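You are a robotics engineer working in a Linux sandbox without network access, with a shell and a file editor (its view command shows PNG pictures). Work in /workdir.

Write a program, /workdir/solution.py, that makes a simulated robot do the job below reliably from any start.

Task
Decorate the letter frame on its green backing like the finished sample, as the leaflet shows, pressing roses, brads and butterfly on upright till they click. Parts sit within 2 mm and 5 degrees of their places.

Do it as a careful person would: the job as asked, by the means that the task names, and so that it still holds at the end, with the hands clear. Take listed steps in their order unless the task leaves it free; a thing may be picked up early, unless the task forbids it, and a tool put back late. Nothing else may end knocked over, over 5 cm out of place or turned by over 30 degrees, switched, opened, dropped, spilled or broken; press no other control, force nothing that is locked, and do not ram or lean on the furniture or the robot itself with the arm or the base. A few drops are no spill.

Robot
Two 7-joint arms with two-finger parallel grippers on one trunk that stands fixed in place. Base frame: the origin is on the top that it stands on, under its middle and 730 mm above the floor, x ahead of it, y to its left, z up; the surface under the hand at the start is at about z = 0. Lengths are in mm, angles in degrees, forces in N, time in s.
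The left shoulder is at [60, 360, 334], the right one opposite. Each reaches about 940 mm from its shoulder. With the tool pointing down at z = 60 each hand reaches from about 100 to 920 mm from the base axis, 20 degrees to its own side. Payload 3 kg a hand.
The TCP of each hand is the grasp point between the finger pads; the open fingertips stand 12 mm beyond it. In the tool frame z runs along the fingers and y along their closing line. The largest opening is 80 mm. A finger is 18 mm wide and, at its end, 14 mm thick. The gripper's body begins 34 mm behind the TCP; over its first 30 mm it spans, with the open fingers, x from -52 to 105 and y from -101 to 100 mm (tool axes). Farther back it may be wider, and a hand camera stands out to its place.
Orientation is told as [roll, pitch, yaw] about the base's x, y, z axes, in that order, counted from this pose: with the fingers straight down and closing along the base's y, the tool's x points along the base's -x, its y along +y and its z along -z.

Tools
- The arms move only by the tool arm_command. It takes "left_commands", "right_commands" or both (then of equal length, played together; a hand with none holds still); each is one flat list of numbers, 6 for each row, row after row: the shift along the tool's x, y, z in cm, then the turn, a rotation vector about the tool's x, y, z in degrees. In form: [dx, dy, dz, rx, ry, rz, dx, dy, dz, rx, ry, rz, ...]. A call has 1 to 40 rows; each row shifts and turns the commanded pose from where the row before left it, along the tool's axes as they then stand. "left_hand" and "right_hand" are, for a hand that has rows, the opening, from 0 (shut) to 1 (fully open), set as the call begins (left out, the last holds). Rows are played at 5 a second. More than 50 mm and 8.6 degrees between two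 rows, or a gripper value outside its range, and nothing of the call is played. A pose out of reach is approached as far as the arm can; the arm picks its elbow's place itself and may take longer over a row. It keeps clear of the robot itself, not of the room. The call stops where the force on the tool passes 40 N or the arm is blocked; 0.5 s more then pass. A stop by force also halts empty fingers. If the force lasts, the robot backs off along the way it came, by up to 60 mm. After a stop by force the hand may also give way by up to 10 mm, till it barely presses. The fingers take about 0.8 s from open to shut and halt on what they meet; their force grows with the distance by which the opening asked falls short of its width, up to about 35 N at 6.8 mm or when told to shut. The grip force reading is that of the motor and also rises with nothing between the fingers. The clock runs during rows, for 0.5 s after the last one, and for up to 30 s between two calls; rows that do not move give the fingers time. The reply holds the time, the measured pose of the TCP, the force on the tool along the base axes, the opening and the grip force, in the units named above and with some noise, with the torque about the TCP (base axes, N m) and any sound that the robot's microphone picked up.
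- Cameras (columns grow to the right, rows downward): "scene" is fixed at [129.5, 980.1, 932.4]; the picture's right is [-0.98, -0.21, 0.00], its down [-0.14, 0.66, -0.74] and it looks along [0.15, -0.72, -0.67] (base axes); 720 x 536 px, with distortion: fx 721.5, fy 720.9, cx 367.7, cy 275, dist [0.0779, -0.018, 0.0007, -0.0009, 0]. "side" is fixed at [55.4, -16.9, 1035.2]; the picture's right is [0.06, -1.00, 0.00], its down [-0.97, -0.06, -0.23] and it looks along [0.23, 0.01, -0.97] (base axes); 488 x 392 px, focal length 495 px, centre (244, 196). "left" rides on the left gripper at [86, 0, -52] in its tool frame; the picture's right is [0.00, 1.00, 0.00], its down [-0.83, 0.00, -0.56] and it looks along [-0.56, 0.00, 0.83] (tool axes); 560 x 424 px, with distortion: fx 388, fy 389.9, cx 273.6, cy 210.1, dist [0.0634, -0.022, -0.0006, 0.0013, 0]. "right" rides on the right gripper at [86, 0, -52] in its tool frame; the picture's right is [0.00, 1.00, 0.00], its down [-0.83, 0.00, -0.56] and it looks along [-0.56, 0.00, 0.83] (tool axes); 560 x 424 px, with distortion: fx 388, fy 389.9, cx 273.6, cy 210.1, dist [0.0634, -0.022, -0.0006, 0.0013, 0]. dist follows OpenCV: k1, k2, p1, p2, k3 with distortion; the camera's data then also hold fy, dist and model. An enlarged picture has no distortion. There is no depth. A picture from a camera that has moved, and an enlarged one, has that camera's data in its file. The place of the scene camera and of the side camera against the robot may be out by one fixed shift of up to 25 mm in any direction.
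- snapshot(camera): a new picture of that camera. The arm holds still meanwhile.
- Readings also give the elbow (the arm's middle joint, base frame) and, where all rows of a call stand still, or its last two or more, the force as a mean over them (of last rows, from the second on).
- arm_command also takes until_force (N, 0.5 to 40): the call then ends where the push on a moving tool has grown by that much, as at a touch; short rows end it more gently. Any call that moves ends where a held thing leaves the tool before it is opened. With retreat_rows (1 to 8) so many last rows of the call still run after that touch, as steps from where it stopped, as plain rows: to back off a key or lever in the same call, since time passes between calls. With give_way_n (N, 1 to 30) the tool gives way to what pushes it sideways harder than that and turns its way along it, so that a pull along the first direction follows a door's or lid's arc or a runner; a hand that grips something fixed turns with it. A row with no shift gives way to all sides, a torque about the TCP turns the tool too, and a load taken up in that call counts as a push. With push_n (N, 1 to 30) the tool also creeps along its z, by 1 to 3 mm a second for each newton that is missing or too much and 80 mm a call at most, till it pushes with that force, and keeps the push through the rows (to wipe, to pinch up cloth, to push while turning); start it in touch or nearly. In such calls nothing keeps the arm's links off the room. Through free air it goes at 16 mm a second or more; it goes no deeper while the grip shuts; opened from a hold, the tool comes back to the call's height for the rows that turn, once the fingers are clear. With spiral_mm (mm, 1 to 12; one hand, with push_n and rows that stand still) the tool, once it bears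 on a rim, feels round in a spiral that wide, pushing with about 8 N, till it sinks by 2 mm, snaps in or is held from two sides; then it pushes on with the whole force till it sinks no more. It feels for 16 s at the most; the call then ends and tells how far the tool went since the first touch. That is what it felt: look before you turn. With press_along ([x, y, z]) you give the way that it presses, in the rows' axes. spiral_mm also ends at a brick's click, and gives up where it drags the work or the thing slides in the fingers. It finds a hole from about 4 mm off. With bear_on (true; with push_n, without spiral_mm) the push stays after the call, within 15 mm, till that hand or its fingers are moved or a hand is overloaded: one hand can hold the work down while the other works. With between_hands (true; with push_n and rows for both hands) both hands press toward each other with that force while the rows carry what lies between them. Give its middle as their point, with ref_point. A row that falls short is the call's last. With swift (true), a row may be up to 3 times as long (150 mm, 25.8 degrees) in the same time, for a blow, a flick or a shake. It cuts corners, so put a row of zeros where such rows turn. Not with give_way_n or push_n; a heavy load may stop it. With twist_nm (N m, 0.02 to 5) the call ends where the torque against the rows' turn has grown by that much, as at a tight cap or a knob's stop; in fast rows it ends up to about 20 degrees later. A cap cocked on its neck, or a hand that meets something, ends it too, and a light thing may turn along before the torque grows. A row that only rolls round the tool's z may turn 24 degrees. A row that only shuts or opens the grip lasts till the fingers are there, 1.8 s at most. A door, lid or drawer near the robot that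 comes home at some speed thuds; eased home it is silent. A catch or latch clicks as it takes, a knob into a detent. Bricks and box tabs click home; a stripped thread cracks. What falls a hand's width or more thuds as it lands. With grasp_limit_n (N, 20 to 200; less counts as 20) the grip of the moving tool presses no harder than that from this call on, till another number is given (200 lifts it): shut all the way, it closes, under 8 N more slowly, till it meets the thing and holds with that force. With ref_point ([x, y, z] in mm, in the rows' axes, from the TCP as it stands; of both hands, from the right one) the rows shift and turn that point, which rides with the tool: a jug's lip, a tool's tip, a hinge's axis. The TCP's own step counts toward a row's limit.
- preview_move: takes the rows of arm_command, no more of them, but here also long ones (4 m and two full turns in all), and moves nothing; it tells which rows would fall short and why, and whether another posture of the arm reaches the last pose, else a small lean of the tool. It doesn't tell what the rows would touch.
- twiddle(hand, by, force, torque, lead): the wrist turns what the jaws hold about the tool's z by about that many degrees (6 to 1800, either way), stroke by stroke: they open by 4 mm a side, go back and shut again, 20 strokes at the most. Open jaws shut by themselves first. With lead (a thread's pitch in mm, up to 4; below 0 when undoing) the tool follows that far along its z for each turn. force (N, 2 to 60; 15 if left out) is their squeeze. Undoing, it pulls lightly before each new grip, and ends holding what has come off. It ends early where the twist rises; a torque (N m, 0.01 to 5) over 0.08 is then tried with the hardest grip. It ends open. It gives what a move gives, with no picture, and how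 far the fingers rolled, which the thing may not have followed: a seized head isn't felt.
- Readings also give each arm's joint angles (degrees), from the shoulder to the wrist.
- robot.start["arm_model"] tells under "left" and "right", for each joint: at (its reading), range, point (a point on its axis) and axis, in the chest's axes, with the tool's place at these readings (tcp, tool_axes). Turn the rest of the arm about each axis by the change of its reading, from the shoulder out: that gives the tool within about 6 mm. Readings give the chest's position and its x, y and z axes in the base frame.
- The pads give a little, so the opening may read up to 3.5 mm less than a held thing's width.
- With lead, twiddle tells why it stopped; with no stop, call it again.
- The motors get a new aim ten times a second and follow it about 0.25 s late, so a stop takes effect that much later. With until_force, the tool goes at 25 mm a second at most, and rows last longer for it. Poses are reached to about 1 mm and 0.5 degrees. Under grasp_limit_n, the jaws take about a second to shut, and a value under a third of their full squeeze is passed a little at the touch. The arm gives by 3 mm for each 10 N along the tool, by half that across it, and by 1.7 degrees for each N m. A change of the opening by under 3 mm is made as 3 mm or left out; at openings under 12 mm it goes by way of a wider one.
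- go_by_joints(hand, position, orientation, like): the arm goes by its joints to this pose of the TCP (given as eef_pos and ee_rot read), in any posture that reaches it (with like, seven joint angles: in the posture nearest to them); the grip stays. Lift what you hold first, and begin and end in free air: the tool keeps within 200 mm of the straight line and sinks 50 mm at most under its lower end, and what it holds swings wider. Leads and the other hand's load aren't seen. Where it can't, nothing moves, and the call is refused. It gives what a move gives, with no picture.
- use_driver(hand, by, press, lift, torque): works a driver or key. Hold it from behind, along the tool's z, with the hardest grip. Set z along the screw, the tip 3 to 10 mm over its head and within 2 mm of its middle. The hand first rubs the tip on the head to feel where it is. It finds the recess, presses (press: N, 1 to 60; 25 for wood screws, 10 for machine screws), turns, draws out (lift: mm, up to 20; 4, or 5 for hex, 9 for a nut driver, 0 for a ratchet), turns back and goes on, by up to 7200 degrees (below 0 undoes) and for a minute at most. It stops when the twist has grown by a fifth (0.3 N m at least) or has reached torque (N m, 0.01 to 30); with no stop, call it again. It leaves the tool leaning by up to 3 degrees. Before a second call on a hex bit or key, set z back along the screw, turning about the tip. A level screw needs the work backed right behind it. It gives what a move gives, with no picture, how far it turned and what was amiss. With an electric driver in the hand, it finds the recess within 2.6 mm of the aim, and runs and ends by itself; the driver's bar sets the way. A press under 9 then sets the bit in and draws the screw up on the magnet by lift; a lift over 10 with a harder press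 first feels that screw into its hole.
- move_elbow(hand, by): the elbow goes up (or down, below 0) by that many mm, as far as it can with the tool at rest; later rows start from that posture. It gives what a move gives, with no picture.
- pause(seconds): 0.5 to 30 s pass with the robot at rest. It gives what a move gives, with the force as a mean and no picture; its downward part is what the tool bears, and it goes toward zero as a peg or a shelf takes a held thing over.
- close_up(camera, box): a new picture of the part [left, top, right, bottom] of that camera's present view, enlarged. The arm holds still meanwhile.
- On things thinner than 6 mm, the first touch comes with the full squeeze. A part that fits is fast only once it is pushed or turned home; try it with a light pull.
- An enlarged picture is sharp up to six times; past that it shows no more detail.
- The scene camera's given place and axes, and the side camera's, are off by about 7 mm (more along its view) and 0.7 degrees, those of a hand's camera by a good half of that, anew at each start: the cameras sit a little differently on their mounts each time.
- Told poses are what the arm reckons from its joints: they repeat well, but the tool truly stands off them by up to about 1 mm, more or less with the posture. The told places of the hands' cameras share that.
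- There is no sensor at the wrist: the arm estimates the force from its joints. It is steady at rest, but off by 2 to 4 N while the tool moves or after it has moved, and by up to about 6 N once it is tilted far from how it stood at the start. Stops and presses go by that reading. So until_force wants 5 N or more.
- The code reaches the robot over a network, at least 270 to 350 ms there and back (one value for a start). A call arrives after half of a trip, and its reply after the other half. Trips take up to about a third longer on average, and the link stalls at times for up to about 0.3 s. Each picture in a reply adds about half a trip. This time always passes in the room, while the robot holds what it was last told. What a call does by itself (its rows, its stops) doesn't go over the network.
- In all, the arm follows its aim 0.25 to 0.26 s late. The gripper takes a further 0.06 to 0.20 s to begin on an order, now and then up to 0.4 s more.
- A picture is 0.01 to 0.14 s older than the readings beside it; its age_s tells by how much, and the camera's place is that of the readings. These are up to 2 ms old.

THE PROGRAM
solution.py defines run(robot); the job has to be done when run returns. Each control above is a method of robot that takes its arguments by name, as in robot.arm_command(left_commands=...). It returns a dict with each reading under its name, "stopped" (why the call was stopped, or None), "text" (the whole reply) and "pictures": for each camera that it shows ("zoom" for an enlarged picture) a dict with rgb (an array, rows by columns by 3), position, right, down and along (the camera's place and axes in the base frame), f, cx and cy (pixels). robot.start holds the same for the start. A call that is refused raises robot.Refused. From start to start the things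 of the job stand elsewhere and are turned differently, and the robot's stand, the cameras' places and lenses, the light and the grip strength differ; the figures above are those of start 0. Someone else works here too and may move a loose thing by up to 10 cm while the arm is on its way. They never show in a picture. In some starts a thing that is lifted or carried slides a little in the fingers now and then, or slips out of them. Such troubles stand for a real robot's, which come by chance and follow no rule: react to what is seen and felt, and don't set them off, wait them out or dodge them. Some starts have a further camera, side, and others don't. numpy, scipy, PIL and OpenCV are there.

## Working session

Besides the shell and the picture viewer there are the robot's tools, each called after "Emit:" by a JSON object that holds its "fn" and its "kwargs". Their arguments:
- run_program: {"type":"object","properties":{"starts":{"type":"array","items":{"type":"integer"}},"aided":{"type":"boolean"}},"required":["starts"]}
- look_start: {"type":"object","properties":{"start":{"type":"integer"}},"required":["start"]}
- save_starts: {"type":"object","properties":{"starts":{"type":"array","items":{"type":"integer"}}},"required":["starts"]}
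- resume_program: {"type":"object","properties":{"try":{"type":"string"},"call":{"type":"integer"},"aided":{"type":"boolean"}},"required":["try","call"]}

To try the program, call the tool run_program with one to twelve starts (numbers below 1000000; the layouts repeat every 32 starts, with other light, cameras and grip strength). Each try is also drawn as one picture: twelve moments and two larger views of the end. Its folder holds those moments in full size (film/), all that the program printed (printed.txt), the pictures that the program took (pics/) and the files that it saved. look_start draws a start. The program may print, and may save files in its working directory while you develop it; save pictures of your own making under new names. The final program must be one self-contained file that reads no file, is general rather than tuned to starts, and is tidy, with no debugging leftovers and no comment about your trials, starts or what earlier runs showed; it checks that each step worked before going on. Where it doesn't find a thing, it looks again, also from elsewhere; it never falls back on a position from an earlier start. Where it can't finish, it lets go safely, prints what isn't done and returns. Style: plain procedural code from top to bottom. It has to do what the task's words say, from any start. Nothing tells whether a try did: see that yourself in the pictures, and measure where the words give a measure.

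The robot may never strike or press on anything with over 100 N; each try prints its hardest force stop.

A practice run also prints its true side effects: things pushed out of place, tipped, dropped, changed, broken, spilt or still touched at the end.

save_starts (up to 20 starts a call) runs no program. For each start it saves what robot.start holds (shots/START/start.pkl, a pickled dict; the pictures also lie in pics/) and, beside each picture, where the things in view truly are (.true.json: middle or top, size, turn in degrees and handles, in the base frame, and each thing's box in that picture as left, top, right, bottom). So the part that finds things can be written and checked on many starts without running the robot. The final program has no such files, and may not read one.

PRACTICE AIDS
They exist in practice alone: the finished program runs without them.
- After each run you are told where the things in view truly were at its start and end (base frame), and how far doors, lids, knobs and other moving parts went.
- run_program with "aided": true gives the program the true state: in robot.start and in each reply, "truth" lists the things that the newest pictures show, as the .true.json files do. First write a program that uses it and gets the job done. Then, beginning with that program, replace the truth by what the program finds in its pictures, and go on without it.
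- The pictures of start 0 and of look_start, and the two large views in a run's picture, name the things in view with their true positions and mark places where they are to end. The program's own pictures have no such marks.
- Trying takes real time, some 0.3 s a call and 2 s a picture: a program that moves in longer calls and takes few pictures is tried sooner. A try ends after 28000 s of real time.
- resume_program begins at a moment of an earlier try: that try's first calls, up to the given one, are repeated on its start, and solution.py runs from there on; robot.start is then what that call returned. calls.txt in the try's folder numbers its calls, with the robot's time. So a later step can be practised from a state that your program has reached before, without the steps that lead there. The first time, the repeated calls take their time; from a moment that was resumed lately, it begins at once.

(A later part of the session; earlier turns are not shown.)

```bash
cd /workdir && cat src/60_planning* src/70_handling*
```

```text
# ---------------------------------------------------------------- choosing a grip

HOVER, STATION = 45.0, 130.0
LEANS = (0, 25, 45, 54, -11, -22)


def way_out(R):
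    """The direction in which open fingers leave a part: upward, within the plane of their pads."""
    return R @ unit((UP @ R - [0, 0, 1]) * [1, 0, 1])


def station(p, R):
    """The tool's place from which the camera looks down on a grip."""
    return p + STATION * way_out(R) - 15 * R[:, 0]


def hand_boxes(width, opening):
    """Boxes, in the tool's axes and to one side, that cover a finger between shut and open, and the gripper's body."""
    near, far = width / 2, opening / 2
    return np.array([[(-9, near, -10), (9, far + 14, 12)], [(-10, near + 8, -22), (10, far + 22, -6)],
                     [(-10, near + 13, -40), (10, far + 29, -16)], [(-24, 0, -110), (24, 101, -34)],
                     [(-52, 0, -75), (-24, 17, -44.5)], [(66, 0, -75), (106, 21, -33)]])


def ground_gap(job, p, R, width, opening):
    """How far the hand's lowest corner stays over whatever surface lies under it, at a grip and just before it."""
    boxes = hand_boxes(width, opening)
    corners = np.array([(x, side * y, high[2]) for low, high in boxes for x in np.linspace(low[0], high[0], 4)
                        for y in np.linspace(low[1], high[1], 5) for side in (1, -1)]) @ R.T + p
    corners = corners[:, None] + np.outer((0, 3, 6), way_out(R))
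    return (corners[..., 2] - level_at(job, corners, 2.0)).min()


def obstacles(job, but):
    """Points on all parts but one, and on the frame's pegs."""
    parts = [part for part in job.loose + seated_parts(job)[1:] if part is not but]
    points = [np.r_[SHAPES[part.kind].cloud[::2], SHAPES[part.kind].top[::2, :3]] @ part.R.T + part.p for part in parts]
    frame = job.seats[0].part
    return np.concatenate(points + [np.array(FRAME_PEGS) @ frame.R.T + frame.p if frame else np.zeros((0, 3))])


def part_gap(points, p, R, width, opening):
    """How near the hand comes to these points, at a grip and on its way there."""
    points = points[(points[:, 2] > p[2] - 20) & (norm(points[:, :2] - p[:2], axis=1) < 130)]
    q = (points - p - np.array([0, 12, 24])[:, None, None] * way_out(R)) @ R
    q[..., 1] = abs(q[..., 1])
    return min(box_distance(q, low, high).min(initial=20.0) for low, high in hand_boxes(width, opening))


def crowding(gap):
    return 10 * max(1 - gap / 5, 0) ** 2 + 25 * (gap < 0.7)


def levelled(R):
    return twist(unit(np.cross(R[:, 2], UP)) * tilt_of(R)) @ R


def grips_on_tipped(part):
    """Grips round the waist of a round part that lies tipped over, best of all across its axis."""
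    spec = KINDS[part.kind]
    for angle, lean in product(range(0, 360, 15), LEANS):
        R, crosswise = tool_axes(heading(part.R[:, 2]) + angle, lean), angle % 180 == 0
        across = np.array([-0.5, 0.5]) * spec.grips[0][3] if crosswise else spec.shape.cloud @ part.R.T @ R[:, 1]
        middle = part.p + spec.waist * part.R[:, 2]
        middle += R[:, 1] * ((across.min() + across.max()) / 2 - (middle - part.p) @ R[:, 1])
        yield SimpleNamespace(p=middle - R @ (-3, 0, 8), R=R, width=np.ptp(across), spare=3.0, square=False, cost=2.0 * (not crosswise))


def grips_on(part):
    """Every way to grip a part where it lies: the tool's pose, the width, how far it may be raised, and whether it is square."""
    spec, flat = KINDS[part.kind], tilt_of(part.R) <= 13
    if spec.waist and not flat:
        yield from grips_on_tipped(part)
        if tilt_of(part.R) > 30:
            return
    for (u, v, angle, width, drawback), flip, lean in product(spec.grips, (-90, 90), LEANS):
        for axes in [part.R] if flat else [part.R, levelled(part.R)]:
            R, square = axes @ tool_axes(angle + flip, lean), lean == 0 and flat and not drawback
            level = spec.tips[1] if square else spec.tips[0]
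            p = part.p + part.R @ (u, v, level) - R @ (-9 * np.clip(lean / 35, -1, 1), 0, FINGERTIP)
            yield SimpleNamespace(p=p, R=R, width=width, spare=spec.tips[2] - level, square=square, cost=drawback + 3.0 * (axes is not part.R))


def held_as(part, p, R):
    """A part's pose in the axes of a tool at this pose."""
    return (part.p - p) @ R, R.T @ part.R


def tool_for(hold, p, R):
    """The tool's pose that brings a part, held like this, to a pose."""
    return p - R @ hold[1].T @ hold[0], R @ hold[1].T


def seat_pose(job, seat):
    base = job.backing if seat.base == "backing" else job.seats[0].part
    return base.p + base.R @ seat.place, base.R


def righting(axis):
    """The lean that stands a held part up best, given its axis in the tool's axes, and the tilt that remains."""
    lean = np.clip(wrap(np.degrees(np.arctan2(axis[0], -axis[2])) - 15) + 15, -22, 52)
    return lean, np.degrees(np.arccos(np.clip(tool_axes(0, lean)[2] @ axis, -1, 1)))


def reach_cost(job, hand, p, R, width, near=REST):
    """How hard it is for an arm to work at a pose and at its station; and the posture for the station."""
    J, cost = best_posture(job, hand, p, R, near, -40, 0.3, width + 9)
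    if cost > 100:
        return np.inf, None
    J, above = best_posture(job, hand, station(p, R), R, J, 0, 6, width + 9)
    return cost + above / 2, J


def alike(plan, hand, grip, degrees):
    return plan.hand == hand and np.trace(grip.R @ plan.R.T) > 1 + 2 * np.cos(np.radians(degrees))


def best_plan(job, part, seat, liked=None, liking=0.0):
    """The best hand and grip to take a part straight to its seat, or else to a free spot where it will lie better.

    Plans like a given one get a bonus, so that the choice does not waver with each new picture.
    """
    points, goal = obstacles(job, part), seat_pose(job, seat)
    grips = []
    for grip in grips_on(part):
        places = [grip.p + shift * grip.R[:, 0] for shift in ((0, 4, -4) if grip.square and KINDS[part.kind].waist else (0,))]
        lifts = [max(0.8 - ground_gap(job, p, grip.R, grip.width, grip.width + 9), 0) for p in places]
        lift, index = min(lifts), np.argmin(lifts)
        grip.p = places[index] + lift * UP
        grip.cost += (index > 0) + lift / 2 + 20 * max(lift - grip.spare, 0)
        if grip.cost < 60:
            grip.cost += crowding(part_gap(points, grip.p, grip.R, grip.width, grip.width + 9))
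            grips.append(grip)
    plans = []
    for grip in grips:
        hold = held_as(part, grip.p, grip.R)
        for hand in job.calibrated:
            failures = sum(alike(failed, hand, grip, 12) and norm(failed.p - grip.p) < 12 for failed in job.failures)
            bonus = liking * alike(liked, hand, grip, 25) + 3 * alike(liked, hand, grip, 8) if liked else 0
            cost = grip.cost + (hand != job.hand) + 10 * failures - bonus
            plans.append(SimpleNamespace(**{**vars(grip), "cost": cost + 18 + 6 * seat.detours + righting(hold[1][:, 2])[1] / 3}, hand=hand, turns=None))
            for spin in range(0, 360, KINDS[part.kind].period if part.kind == "collar" else 30 if part.kind == "pearl" else 360):
                if grip.square:
                    p, R = tool_for(hold, goal[0], goal[1] @ turn(2, spin))
                    plans.append(SimpleNamespace(**{**vars(grip), "cost": cost}, hand=hand, turns=turn(2, spin), goal=(p, R)))
    best = SimpleNamespace(cost=160.0)
    for plan in sorted(plans, key=lambda plan: plan.cost):
        if plan.turns is not None and plan.cost < best.cost:
            plan.cost += crowding(part_gap(points, *plan.goal, plan.width, plan.width + 5))
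        if plan.turns is not None and plan.cost < best.cost:
            plan.cost += reach_cost(job, plan.hand, *plan.goal, plan.width)[0]
        if plan.cost < best.cost:
            cost, plan.posture = reach_cost(job, plan.hand, plan.p, plan.R, plan.width)
            plan.cost += cost
            best = min(best, plan, key=lambda plan: plan.cost)
    if best.cost >= 160:
        lose(job, part, part.p)
        raise Setback(f"there is no way to grip the {part.kind}")
    return best


def free_spot(job, hand, part, hold, width):
    """The tool's pose for laying a held part down, as upright as may be, where both hands get at it well."""
    shape, lean = SHAPES[part.kind], righting(hold[1][:, 2])[0]
    points = obstacles(job, part)
    spots = np.array([(u, v, -8) for u in range(-330, 331, 15) for v in range(-150, 121, 15)]) @ job.backing.R.T + job.backing.p
    rim = spots[:, None] + np.c_[circle(min(shape.radius, 110) + 22, count=16), np.zeros(16)]
    uneven = (level_at(job, rim) != 6).mean(1) + (level_at(job, spots) != 6)
    room = np.min([norm(spots - other.p, axis=1) - SHAPES[other.kind].radius for other in job.loose if other is not part]
                  + [np.full(len(spots), 200.0)], 0) - shape.radius
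    from_feet = np.min([column_distance(side, spots) for side in HANDS] + [room_distance(job, spots) + 40], 0)
    costs = 60 * uneven + np.maximum(50 - room, 0) / 2 + np.maximum(130 - from_feet, 0) / 8 + norm(spots - middle_of(part), axis=1) / 200
    choices = []
    for index in np.argsort(costs)[:12:2]:
        for yaw in range(0, 360, 30):
            R = tool_axes(yaw, lean)
            p = resting(shape, R @ hold[1], spots[index]) - R @ hold[0]
            p = p + UP * max(1.0 - ground_gap(job, p, R, width, width + 9), 0.3)
            cost, J = reach_cost(job, hand, p, R, width, joints_now(job, hand))
            choices.append((cost + costs[index] + crowding(part_gap(points, p, R, width, width + 9)), p, R, J))
    cost, p, R, J = min(choices, key=lambda choice: choice[0])
    if J is None:
        raise Setback("there is no free spot within reach")
    return p, R, J
# ---------------------------------------------------------------- picking up and laying down

# How firmly a held part is taken to keep its pose, in the tool's axes. One picture cannot tell x from z; parts slide along z.
FIRM_HOLD = [6, 1, 1, 1.5, 1.5, 1.5]
SOFT_HOLD = [6, 1, 1, 1.5, 1.5, 10]
LOOSE_HOLD = [0.7, 0.7, 0.7, 0.05, 0.05, 0.01]


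def look_at(job, hand, part):
    """An enlarged picture of a part, in which the others count as hidden unless they lie lower on the work."""
    others = [other for other in job.loose if other is not part] + [
        other for other in seated_parts(job)[1:] if other is not part and other.p[2] > part.p[2] - 4]
    return without(photograph(job, hand, middle_of(part), 2.4 * SHAPES[part.kind].radius + 30), others, 1.0)


def recognise(job, part, view):
    """Finds a part anew near its known place, in a picture from above."""
    point = grounded(job, middle_of(part))
    seen = spot_frame(view) if part.kind == "frame" else identify(view, [part.kind], point, 8)
    unmoved = guess_near(view, part.kind, part.p, part.R)
    if unmoved.share > 0.5 and unmoved.merit > (seen.merit if seen else 13):
        seen = unmoved
    if part.kind != "frame" and (not seen or seen.share < 0.6 or seen.off > 0.18):
        seen = max([guess for guess in (seen, identify(view, SMALL_KINDS, point, 8)) if guess], key=merit_of, default=None)
    if not seen or seen.kind != part.kind:
        lose(job, part, part.p)
        if seen:
            note_part(job, seen)
        raise Setback(f"the {part.kind} is not where it was seen")
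    part.p, part.R = seen.p, seen.R


def settle(job, views, part):
    """Takes a part to lie flat where it nearly does so, unless it may be bridging the mat's edge."""
    shape = SHAPES[part.kind]
    points = shape.cloud @ part.R.T + part.p
    levels = np.r_[level_at(job, points, 2), level_at(job, points, -2)]
    even = np.ptp(levels) == 0
    if levels.max() < 10 and tilt_of(part.R) < (13 if KINDS[part.kind].waist else 6 * even):
        R = levelled(part.R)
        level = levels[np.argmin(abs(levels - (middle_of(part) - R @ shape.middle)[2]))]
        p = resting(shape, R, np.r_[middle_of(part)[:2], level])
        part.p, part.R, _ = refine(views, shape, p, R, [0, 0, 5 if even or abs(level - part.p[2]) < 2 else 0.1, 50, 50, 0], FINE_STEPS)


def rise(job, hand):
    """Takes a hand that is low down back up to where it can swing freely."""
    p, R = pose(job, hand)
    legs = []
    if p[2] < 62:
        p = p + 25 * (UP if job.held else way_out(R))
        legs.append((p, R, 60))
    if p[2] < 125:
        p = p + way_out(R) * (145 - p[2]) / way_out(R)[2] - 15 * R[:, 0]
        for way in (legs + [(p, R, 150)], legs):
            if way and arm_stays_clear(job, hand, way):
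                slide(job, hand, way, 1)
                break
        if pose(job, hand)[0][2] < 90:
            reach_by_joints(job, hand, p, R, joints_now(job, hand))


def leads_on(job, earlier, plan):
    """Whether the hand can go straight on to a plan's grip from where it stands for an earlier one."""
    legs = [(plan.p + height * way_out(plan.R), plan.R, 25) for height in (HOVER, 0)]
    return alike(earlier, plan.hand, plan, 25) and arm_stays_clear(job, plan.hand, legs)


def approach(job, part, seat):
    """Brings a hand over a part, measures how it lies, and gives the plan for gripping it."""
    plan = best_plan(job, part, seat)
    for liking in (5, 15, 30, 50):
        hand, job.trying = plan.hand, plan
        go_to(job, hand, station(plan.p, plan.R), plan.R, plan.posture)
        if KINDS[part.kind].soft:
            play(job, hand, [STILL] * 5, 80)
        views = [look_at(job, hand, part)]
        recognise(job, part, views[0])
        plan = best_plan(job, part, seat, plan, liking)
        if leads_on(job, job.trying, plan):
            move(job, hand, plan.p + HOVER * way_out(plan.R), plan.R, opening=round(plan.width + 9))
            views.append(look_at(job, hand, part))
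            part.share = measure(views, part)
            if min(appraise(view, part.kind, part.p, part.R).share for view in views) < 0.3:
                lose(job, part, part.p)
                raise Setback(f"the {part.kind} does not show as it should")
            settle(job, views, part)
            plan, job.trying = best_plan(job, part, seat, plan, liking + 6), plan
            if leads_on(job, job.trying, plan):
                return plan
            rise(job, hand)
    raise Setback(f"there is no settled way to grip the {part.kind}")


def follow_hand(job):
    """Keeps the pose of the held part up to date."""
    p, R = pose(job, job.hand)
    job.held.p, job.held.R = p + R @ job.held.hold[0], R @ job.held.hold[1]


def load_balls(part):
    """Balls, in the tool's axes, that cover a held part."""
    shape = SHAPES[part.kind]
    cells = np.unique(np.rint(np.r_[shape.cloud, shape.top[:, :3]][:, :2] / 24), axis=0) * 24
    centres = np.c_[cells, np.full(len(cells), shape.middle[2])] @ part.hold[1].T + part.hold[0]
    return np.c_[np.full(len(cells), 7), centres, np.full(len(cells), 16)]


def firm_hold(part):
    return SOFT_HOLD if KINDS[part.kind].soft else FIRM_HOLD


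def shape_in_hand(job):
    """The held part's form; a soft one is squashed along the closing line."""
    part, shape = job.held, SHAPES[job.held.kind]
    if not KINDS[part.kind].soft:
        return shape
    line = part.hold[1][1]
    squash = np.eye(3) - np.clip(1 - opening_now(job, job.hand) / part.width, 0, 0.3) * np.outer(line, line)
    return SimpleNamespace(**{**vars(shape), "cloud": shape.cloud @ squash, "top": np.c_[shape.top[:, :3] @ squash, shape.top[:, 3:]]})


def sense_hold(job, firmness, share_before=0.0):
    """Looks at the part in the fingers and learns how it sits there; gives how far it has shifted and tipped.

    If it has moved or shows worse than before, it is looked for as having slid or swung between the pads.
    """
    part, shape = job.held, shape_in_hand(job)
    follow_hand(job)
    view = photograph(job, job.hand, middle_of(part), 2.2 * shape.radius + 20)
    tcp, axes = view.tool

    def fit(firmness, drop=0, pitch=0):
        swung = twist(pitch * axes[:, 1])
        p, R, share = refine([view], shape, tcp + swung @ (part.p - tcp) - drop * UP, swung @ part.R, firmness, axes=axes)
        return SimpleNamespace(p=p, R=R, share=share, shift=norm(p + R @ shape.middle - middle_of(part)))

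    best = fit(firmness)
    if best.share < max(share_before - 0.12, 0.4) or share_before and best.shift > 1:
        slid = [best] + [fit(firmness, drop) for drop in (-3, 3, 6)]
        swung = [fit(LOOSE_HOLD, drop, pitch) for drop in (-3, 0, 3, 6) for pitch in (0, -14, 14)]
        best = (slid + swung)[np.argmax([fit.share + 0.06 for fit in slid] + [fit.share for fit in swung])]
    tipped = tilt_of(part.R.T @ best.R)
    if best.share > 0.3:
        part.p, part.R = best.p, best.R
    part.hold, part.share = held_as(part, tcp, axes), best.share
    return best.shift, tipped


def shut_gently(job, hand, width):
    """Shuts the fingers to a width, and a millimetre further each time till they feel a soft part; tells whether they do.

    The jaws make no step under 3 mm, so they open a little between two tries.
    """
    for opening in round(width) - np.arange(4):
        play(job, hand, [STILL] * 7, opening, grasp_limit_n=25)
        for _ in range(3):
            play(job, hand, [STILL])
            if job.now[hand + "_finger_force"] > 0.35:
                return True
        play(job, hand, [STILL] * 4, opening + 5)
    return False


def grasp(job, part, plan):
    """Grips a part as planned, and learns how it sits in the fingers."""
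    hand, spec, job.trying = plan.hand, KINDS[part.kind], plan
    legs = [(plan.p + HOVER * way_out(plan.R), plan.R, 25), (plan.p + 6 * way_out(plan.R), plan.R, 25), (plan.p, plan.R, 15)]
    touched = descend(job, hand, legs, 1.5, opening=round(plan.width + 9))
    if norm(pose(job, hand)[0] - plan.p) > 3:
        raise Setback(f"the fingers did not get down to the {part.kind}")
    if touched:
        slide(job, hand, [(pose(job, hand)[0] + 0.8 * UP, plan.R, 25)])
    if spec.soft:
        holds, part.width = shut_gently(job, hand, plan.width - spec.squeeze), plan.width
    else:
        play(job, hand, [STILL] * 7, plan.width - spec.squeeze, grasp_limit_n=spec.force)
        part.width = opening_now(job, hand) + 1.3
        holds = part.width > 7.5 and job.now[hand + "_finger_force"] > 1 and (abs(part.width - plan.width) < 4.5 or not plan.square)
    if not holds:
        raise Setback(f"the fingers did not close on the {part.kind} as they should")
    part.grip = opening_now(job, hand)
    p, R = pose(job, hand)
    part.p = part.p + R[:, 1] * ((p - plan.p) @ R[:, 1])
    job.held, part.hold = part, held_as(part, p, R)
    sense_hold(job, firm_hold(part) if plan.square else LOOSE_HOLD)
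    job.load[hand], job.trying = load_balls(part), None


def release(job):
    """Opens the fingers a little and draws them away from the part."""
    hand, part = job.hand, job.held
    follow_hand(job)
    job.held, job.load[hand] = None, NO_LOAD
    play(job, hand, [STILL] * 3, max(part.width + 5, opening_now(job, hand) + 5))
    draw_back(job, hand)


def draw_back(job, hand):
    """Draws the fingers straight out from a part, up to about the height of hovering."""
    p, R = pose(job, hand)
    slide(job, hand, [(p + 24 * way_out(R), R, 40), (p + (HOVER + 5) * way_out(R), R, 130)], 1)
    job.aim[hand] = pose(job, hand)


def lay_down(job):
    """Lays the held part on a free spot of the mat, as upright as the grip allows."""
    hand, part = job.hand, job.held
    rise(job, hand)
    play(job, hand, [STILL])
    sense_hold(job, LOOSE_HOLD, part.share)
    p, R, posture = free_spot(job, hand, part, part.hold, part.width)
    go_to(job, hand, station(p, R), R, posture)
    move(job, hand, p + HOVER * UP, R)
    descend(job, hand, [(p + 10 * UP, R, 25), (p, R, 12)], 2.5)
    release(job)
    rise(job, hand)
```

```bash
cd /workdir && cat src/80_seating* src/90_run* dev_head.py
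```

```text
# ---------------------------------------------------------------- setting parts on their pegs

PRESS_FORCE = 30.0
FEELING = np.r_[[(0, 0)], circle(1.4, count=6)[[0, 3, 1, 4, 2, 5]], circle(2.6, count=6) @ turn(2, 30)[:2, :2]]


def look_past_load(job):
    follow_hand(job)
    return without(photograph(job, job.hand), [job.held], 3.0)


def turn_from_seat(job, seat, part):
    return wrap(heading(seat_pose(job, seat)[1].T @ part.R[:, 0]), KINDS[part.kind].period)


def misplacement(job, seat, part):
    """How far a part is from its seat: sideways, in height at its worst point, and in turn."""
    p, cloud = seat_pose(job, seat)[0], SHAPES[part.kind].cloud
    heights = (cloud @ part.R.T + part.p - p)[:, 2] - cloud[:, 2]
    return norm((middle_of(part) - p)[:2]), abs(heights).max(), abs(turn_from_seat(job, seat, part))


def in_place(job, seat, part, turn_allowed=3.8):
    aside, height, turned = misplacement(job, seat, part)
    return aside < 2.2 and height < 3.5 and turned < turn_allowed


def lower_onto_pegs(job, seat, p, R):
    """Lowers the held part onto its pegs; while it stands on top of them, lifts it and tries a little to the side."""
    hand, play_room = job.hand, 3.2 if KINDS[seat.kind].press else 2.6
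    depth = -0.3 if seat.kind == "letter" else 0.8
    for offset in FEELING:
        goal = p + np.r_[offset, 0]
        legs = [(goal + (seat.rise + 3.5) * UP, R, 25), (goal - depth * UP, R, 10)]
        if offset.any():
            slide(job, hand, [(job.aim[hand][0] + 3 * UP, R, 15), legs.pop(0)])
        if not descend(job, hand, legs, play_room + depth) or pose(job, hand)[0][2] - p[2] < play_room:
            return
    raise Setback(f"the {seat.kind} does not find its pegs")


def thread_onto_peg(job, seat, p, R):
    """Lowers a soft part onto its peg. It is held too lightly to feel a miss, so a look part way down has to tell."""
    hand, part, share = job.hand, job.held, job.held.share
    descend(job, hand, [(p + (seat.rise + 3.5) * UP, R, 25), (p + (seat.rise - 3.3) * UP, R, 8)], 1.5, rest=1)
    shift, tipped = sense_hold(job, SOFT_HOLD, share)
    if pose(job, hand)[0][2] - p[2] > seat.rise - 1.3 or shift > 1.9 or tipped > 9 or part.share < max(share - 0.25, 0.3):
        raise Setback(f"the {seat.kind} has missed its peg")
    descend(job, hand, [(p - 0.8 * UP, R, 10)], 4)


def press_home(job, hand, deepest):
    """Presses straight down, a little harder each time, till there is a click or the tool sinks too deep; then eases off."""
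    lowest = pose(job, hand)[0][2] - 13
    while not job.clicked and pose(job, hand)[0][2] > deepest:
        (p, R), missing = job.aim[hand], PRESS_FORCE - job.now[hand + "_wrist_force"][2]
        if missing < 1 or p[2] < lowest or slide(job, hand, [(p - np.clip(0.3 * missing, 1, 3) * UP, R, 8)], 2):
            break
    p, R = job.aim[hand]
    slide(job, hand, [(p + max(pose(job, hand)[0][2] - 1.3 - p[2], 0) * UP, R, 20)], 1)


def inspect(job, seat, part):
    """Measures a part that was just let go, from close by and from above, first of all as sitting on its seat."""
    views = [look_at(job, job.hand, part)]
    rise(job, job.hand)
    views.append(look_at(job, job.hand, part))
    p, R, _ = refine(views, SHAPES[part.kind], seat_pose(job, seat)[0], levelled(part.R), [0.3, 0.3, 0.5, 0.3, 0.3, 0.02], FINE_STEPS)
    seated = np.mean([appraise(view, part.kind, p, R).share for view in views])
    part.share = measure(views, part)
    if seated > part.share - 0.05:
        part.p, part.R, part.share = p, R, seated


def mount(job, seat, turns):
    """Carries the held part to its seat, sets it on its pegs and looks how it sits."""
    hand, part = job.hand, job.held

    def goal():
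        p, R = seat_pose(job, seat)
        return tool_for(part.hold, p, R @ turns)

    rise(job, hand)
    p, R = goal()
    posture = reach_cost(job, hand, p, R, part.width, joints_now(job, hand))[1]
    if posture is None:
        raise Setback(f"the seat of the {part.kind} is out of reach with this grip")
    go_to(job, hand, station(p, R), R, posture)
    views = [look_past_load(job)]
    locate_work(job, views, 3)
    p, R = goal()
    move(job, hand, p + HOVER * UP, R)
    views.append(look_past_load(job))
    if not locate_work(job, views, 1.5) and part.kind != "frame":
        job.work_in_doubt = True
        raise Setback("the frame does not show where it should be")
    share = part.share
    if sense_hold(job, firm_hold(part), share)[1] > 7 or part.share < max(share - 0.25, 0.3):
        raise Setback(f"the {part.kind} has slid in the fingers")
    p, R = goal()
    (thread_onto_peg if KINDS[part.kind].soft else lower_onto_pegs)(job, seat, p, R)
    if KINDS[part.kind].press == "held":
        press_home(job, hand, min(p[2] - 0.6, pose(job, hand)[0][2] - 1.5))
    release(job)
    inspect(job, seat, part)


def turn_on_peg(job, seat):
    """Turns the held part, which sits on its peg, the right way round, and looks how it then sits."""
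    part, (p, R) = job.held, pose(job, job.hand)
    spin = turn(2, -turn_from_seat(job, seat, part))
    slide(job, job.hand, [(part.p + spin @ (p - part.p), spin @ R, 10)], 2)
    release(job)
    inspect(job, seat, part)


def press_from_above(job, seat, part):
    """Presses a part that sits on its peg with the shut fingertips, and looks how it then sits."""
    hand, R = job.hand, tool_axes(heading(-pose(job, job.hand)[1][:, 0]))
    p = np.r_[middle_of(part)[:2], seat_pose(job, seat)[0][2] + SHAPES[part.kind].cloud[:, 2].max() + FINGERTIP]
    move(job, hand, p + 25 * UP, R, opening=0)
    descend(job, hand, [(p + 6 * UP, R, 25), (p - 3 * UP, R, 8)], 7)
    press_home(job, hand, p[2] - 9)
    draw_back(job, hand)
    play(job, hand, [STILL] * 3, 50)
    inspect(job, seat, part)
# ---------------------------------------------------------------- the job

def new_job(robot):
    """All that the program knows and learns."""
    pictures = robot.start["pictures"]
    job = SimpleNamespace(
        robot=robot, now=robot.start, random=np.random.default_rng(0), hand="left", held=None, trying=None,
        fixed_cameras=[pictures[name]["position"] for name in ("scene", "side") if name in pictures],
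        backing=SimpleNamespace(kind="backing", p=np.array([350.0, 110, 14]), R=turn(2, -90)),
        seats=[SimpleNamespace(kind=kind, base=base, place=np.array(place, float), rise=rise, part=None, detours=0, flaw=None)
               for kind, base, place, rise in DESIGN],
        loose=[], failures=[], calibrated=[], lost_at=None, clicked=False, work_in_doubt=False,
        lens={hand: {key: pictures[hand][key] for key in ("f", "cx", "cy")} for hand in HANDS},
        load={hand: NO_LOAD for hand in HANDS}, fix={hand: np.zeros(6) for hand in HANDS},
        cast={hand: np.zeros(2) for hand in HANDS}, bias={hand: np.zeros(3) for hand in HANDS})
    job.aim = {hand: pose(job, hand) for hand in HANDS}
    return job


def attempt(step, *arguments, tries=2):
    """Runs a step until it comes off, a few times at most; tells whether it did."""
    for _ in range(tries):
        try:
            step(*arguments)
            return True
        except Setback as trouble:
            print(f"Setback: {trouble}")
    return False


def free_hand(job):
    """Gets the working hand clear, and lays down what it still holds."""
    if not job.held and opening_now(job, job.hand) < 70:
        play(job, job.hand, [STILL] * 3, opening_now(job, job.hand) + 8)
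    rise(job, job.hand)
    if job.held:
        lay_down(job)


def set_down_here(job):
    """Lowers the held part straight down till it touches, and lets go."""
    p, R = pose(job, job.hand)
    descend(job, job.hand, [(p - min(p[2] - 12, 190) * UP, R, 25)], 2.5)
    release(job)
    rise(job, job.hand)


def recover(job):
    """After a setback: remembers the grip that failed, frees the hand, and finds the work again if need be."""
    if job.trying:
        job.failures.append(job.trying)
        job.trying = None
    if not attempt(free_hand, job, tries=3) and job.held:
        attempt(set_down_here, job, tries=1)
    if job.work_in_doubt:
        job.work_in_doubt = not attempt(find_work, job)


def advance(job, seat, part):
    """Takes a loose part to its seat, or to a free spot where it will lie better; tells whether it now sits."""
    clicks = KINDS[seat.kind].press
    plan = approach(job, part, seat)
    if not in_place(job, seat, part) and not (job.clicked and misplacement(job, seat, part)[0] < 4):
        grasp(job, part, plan)
        if (clicks or part.kind == "collar") and in_place(job, seat, part, 15):
            turn_on_peg(job, seat)
        elif plan.turns is None:
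            seat.detours += 1
            lay_down(job)
            return False
        else:
            mount(job, seat, plan.turns)
    if clicks and not job.clicked and part.share > 0.3 and in_place(job, seat, part):
        press_from_above(job, seat, part)
    if not (clicks and job.clicked or part.share > 0.3 and in_place(job, seat, part)):
        raise Setback(f"the {part.kind} does not sit on its pegs")
    if clicks and not job.clicked:
        seat.flaw = "gave no click"
    elif misplacement(job, seat, part)[2] > 5:
        seat.flaw = "seems to sit turned"
    return True


def fill(job, seat):
    """Gets a part onto one seat, looking for it and trying anew as needed."""
    job.clicked = False
    for _ in range(12):
        part = loose_part(job, seat.kind)
        if not part:
            return
        try:
            if advance(job, seat, part):
                forget(job, part)
                part.p, part.R = seat_pose(job, seat)[0], levelled(part.R)
                seat.part, job.trying = part, None
                rise(job, job.hand)
                return
        except Setback as trouble:
            print(f"Setback: {trouble}")
            recover(job)


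def can_take_part(job, seat):
    """Whether all that lies under a seat is there."""
    collars = [other for other in job.seats if other.kind == "collar" and norm(other.place + 8 * UP - seat.place) < 1]
    return seat is job.seats[0] or all(other.part for other in job.seats[:1] + collars)


def check_unfastened(job):
    """Looks whether the swirls and the letter, which only rest on their pegs, are still in place."""
    hand = stand_to_see(job, job.calibrated, job.backing.p, NEARER)[0]
    locate_work(job, [photograph(job, hand)], 3)
    for seat in job.seats[1:4]:
        if seat.part:
            seen = guess_near(look_at(job, hand, seat.part), seat.kind, *seat_pose(job, seat))
            aside, _, turned = misplacement(job, seat, seen)
            if seen.share < 0.3 or aside > 3.5 or turned > 8:
                lose(job, seat.part, seen.p)
                seat.part = None


def run(robot):
    job = new_job(robot)
    if attempt(find_backing, job):
        for hand in HANDS:
            if attempt(calibrate_hand, job, hand):
                sweep(job, hand)
    if job.calibrated:
        for seat in job.seats:
            if can_take_part(job, seat):
                fill(job, seat)
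        if job.seats[0].part and attempt(check_unfastened, job):
            for seat in job.seats[1:4]:
                if not seat.part:
                    fill(job, seat)
    for hand in HANDS:
        attempt(park, job, hand)
    flaws = [f"the {seat.kind} at {seat.place[:2].tolist()} {seat.flaw if seat.part else 'is missing'}"
             for seat in job.seats if seat.flaw or not seat.part]
    print("Not done: " + "; ".join(flaws) if flaws else "All parts are in place.")
import pickle,time,os,builtins,traceback
LOG=open('log.txt','a'); VF=open('views.pkl','ab'); TILES=[]; DEV=SimpleNamespace(n=0,job=None,t0=time.time())
np.set_printoptions(suppress=True,linewidth=200,precision=2)
def print(*a,**k): builtins.print(*a,**k,file=LOG,flush=True)
def r1(a,n=1): return str(np.round(np.asarray(a,float),n).tolist()).replace(' ','')
class Spy:
    def __init__(s,r): s.r=r; s.start=r.start; s.n=0; s.Refused=r.Refused
    def __getattr__(s,k):
        def f(**a):
            s.n+=1
            try: r=getattr(s.r,k)(**a)
            except s.Refused as e: print('REFUSED',k,e,{q:v for q,v in a.items() if 'commands' not in q}); raise
            if k in('snapshot','close_up','preview_move'): return r
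            h=a.get('hand') or ('left' if 'left_commands' in a else 'right')
            extra=[l for l in r['text'].split('\n') if not l.startswith(('t:','left_','right_','chest','left joints allow','right joints allow'))]
            opts={k:round(v,2) if isinstance(v,float) else v for k,v in a.items() if k not in('hand','position','orientation','like') and 'commands' not in k}
            print(f"  [{s.n}] t{r.get('t')} {k[:3]} {h[0]} {r.get(h+'_eef_pos')} {r.get(h+'_ee_rot')} F{r.get(h+'_wrist_force')} o{r.get(h+'_opening')}/{r.get(h+'_finger_force')}".replace(', ',','),r1(r.get(h+'_joint angles'),0).replace('.0','') if k[0]=='g' else '',opts or '',*extra,'STOP' if r['stopped'] else '')
            return r
        return f
def hook(name,after=None,before=None):
    f=globals()[name]
    def g(*a,**k):
        b=before(*a,**k) if before else None
        r=f(*a,**k)
        if after: after(r,b,*a,**k)
        return r
    globals()[name]=g
def tile(v,kind,p,R,text,size=200):
    px,n,d=expected_edges(v,SHAPES[kind],p,R); c=(px.min(0)+px.max(0))/2; k=size/(np.ptp(px,axis=0).max()*1.3+6)
    if kind in('frame','backing'): c,k=np.array([280,210]),size/560
    im=cv2.warpAffine(np.ascontiguousarray(v.rgb[...,::-1]),np.array([[k,0,size/2-c[0]*k],[0,k,size/2-c[1]*k]]),(size,size),flags=cv2.INTER_CUBIC)
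    im=np.uint8(np.clip(255*(im/max(np.percentile(im,98),1))**.85,0,255))
    for q,r in zip((px-c)*k+size/2,d): cv2.circle(im,tuple(np.round(np.clip(q,-999,999)*8).astype(int).tolist()),4,(255,255,0) if r else (255,0,0),-1,cv2.LINE_AA,3)
    cv2.putText(im,f'{v.n} {text}',(2,12),0,.42,(0,0,0),3); cv2.putText(im,f'{v.n} {text}',(2,12),0,.42,(255,255,255))
    os.makedirs('tiles',exist_ok=True); cv2.imwrite(f'tiles/{v.n:03d}_{text.split()[0]}.png',im)
def desc(p): return f'{p.kind} {r1(p.p)} yaw {heading(p.R[:,0]):.1f} tilt {tilt_of(p.R):.1f}'
def a_job(job,b,robot): job.robot=Spy(robot); DEV.job=job
def a_photo(v,b,job,hand,*a):
    DEV.n+=1; v.n=DEV.n; DEV.view=v
    pickle.dump(dict({k:x for k,x in vars(v).items() if k not in('tones','slopes','hidden','directions','rgb')},png=cv2.imencode('.png',v.rgb)[1],hand=hand,fix=job.fix[hand],call=job.robot.n,
        parts=[(q.kind,q.p,q.R) for q in job.loose],seated=[(q.kind,q.p,q.R) for q in seated_parts(job)],backing=(job.backing.p,job.backing.R)),VF); VF.flush()
def a_ident(r,b,v,kinds,point,reach):
    print('ident',v.n,len(kinds),r1(point,0),r and f'{desc(r)} m{r.merit:.0f} s{r.share:.2f} o{r.off:.2f}')
    if r: tile(v,r.kind,r.p,r.R,'id '+r.kind)
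def a_measure(r,b,views,part):
    print('measure',[v.n for v in views],desc(part),f's{r:.2f} moved',r1(part.p-b[0],2),r1(twist_of(part.R@b[1].T)))
    for v in views: tile(v,part.kind,part.p,part.R,'ms '+part.kind)
def a_settle(r,b,job,views,part):
    if part.p is not b[0]: print('settle',desc(part))
def a_hold(r,b,job,*a):
    h=job.held.hold; m=SHAPES[job.held.kind].middle
    print('hold',DEV.view.n,job.held.kind,'shift',r1(h[0]+h[1]@m-b[0]-b[1]@m,2),'turn',r1(twist_of(h[1]@b[1].T)),f's{job.held.share:.2f}','at',r1(h[0]),'axis',r1(h[1][:,2],3)); tile(DEV.view,job.held.kind,job.held.p,job.held.R,'hold')
def a_board(r,b,job,q,views,*a):
    print('base',[v.n for v in views],q.kind,r1(r[0],2),round(heading(r[1][:,0]),2),'moved',r1(r[0]-q.p,2),f's{r[2]:.2f}'); tile(views[-1],q.kind,r[0],r[1],'base')
def a_plan(p,b,job,part,seat,*a): print('plan',part.kind,p.hand,r1(p.p),'yaw',round(heading(-p.R[:,0])),'lean',round(np.degrees(np.arctan2(p.R[2,0],-p.R[2,2]))),'w',round(p.width,1),'cost',round(p.cost,1),'direct' if p.turns is not None else 'STAGE')
def a_fill(r,b,job,seat):
    e=''
    if seat.part:
        p,R=seat_pose(job,seat); q=seat.part; e=f"{r1((q.p-p)@R,2)} yaw {wrap(heading(R.T@q.R[:,0]),KINDS[q.kind].period):.1f} tilt {tilt_of(q.R):.1f} {r1(misplacement(job,seat,q))} s{q.share:.2f} {seat.flaw or ''}"
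    print('SEAT',seat.kind,r1(seat.place,0),'t',job.now['t'],'real',round(time.time()-DEV.t0),'cpu',round(time.process_time()),'call',job.robot.n,'OK' if seat.part else 'MISSING',e)
hook('new_job',a_job); hook('photograph',a_photo); hook('identify',a_ident)
hook('measure',a_measure,lambda v,p:(p.p,p.R)); hook('settle',a_settle,lambda j,v,p:(p.p,p.R)); hook('sense_hold',a_hold,lambda job,*a:job.held.hold)
hook('fit_board',a_board); hook('best_plan',a_plan); hook('fill',a_fill)
for f in('lower_onto_pegs','thread_onto_peg'): hook(f,None,lambda job,seat,p,R:print('goal',r1(p-job.bias[job.hand])))
hook('inspect',lambda r,b,job,seat,part:print('inspect',desc(part),f's{part.share:.2f}',r1(misplacement(job,seat,part)),'clicked' if job.clicked else ''))
hook('calibrate_hand',lambda r,b,job,h:print('CAL',h,job.fix[h],job.bias[h],job.cast[h],job.backing.p))
hook('sweep',lambda r,b,job,h:print('LOOSE',len(job.loose),[(p.kind,r1(p.p,0),round(tilt_of(p.R)),round(p.merit)) for p in job.loose]))
_run=run
def run(robot):
    try: _run(robot)
    except BaseException: print(traceback.format_exc()); builtins.print(traceback.format_exc()[-600:])
def a_recover(job):
    DEV.setbacks=getattr(DEV,'setbacks',0)+1
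    if DEV.setbacks>DEV.most or job.now['t']>DEV.longest: raise KeyboardInterrupt('too many setbacks')
DEV.most=10; DEV.longest=1500
hook('recover',None,a_recover)
def b_fill(job,seat):
    pickle.dump((job.robot.n,[s is seat for s in job.seats].index(True),pickle.dumps({k:v for k,v in vars(job).items() if k not in('robot','now')})),SF); SF.flush()
SF=open('states.pkl','ab')
hook('fill',None,b_fill)

def b_slide(job,hand,legs,*a,**k): return postures_along(job,hand,legs)
def a_slide(r,way,job,hand,legs,*a,**k):
    J=joints_now(job,hand); c=ball_centres(hand,np.array([way[-1],J]),ARM_BALLS); gaps=(np.minimum(room_distance(job,c),c[...,2]+10)-ARM_BALLS[:,4]).min(1)
    if not r and (abs(J-way[-1]).max()>4 or gaps.min()<15): print('DRIFT',hand,r1(way[0],0),r1(way[-1],0),r1(J,0),'gaps',r1(gaps,0))
hook('slide',a_slide,b_slide)
```

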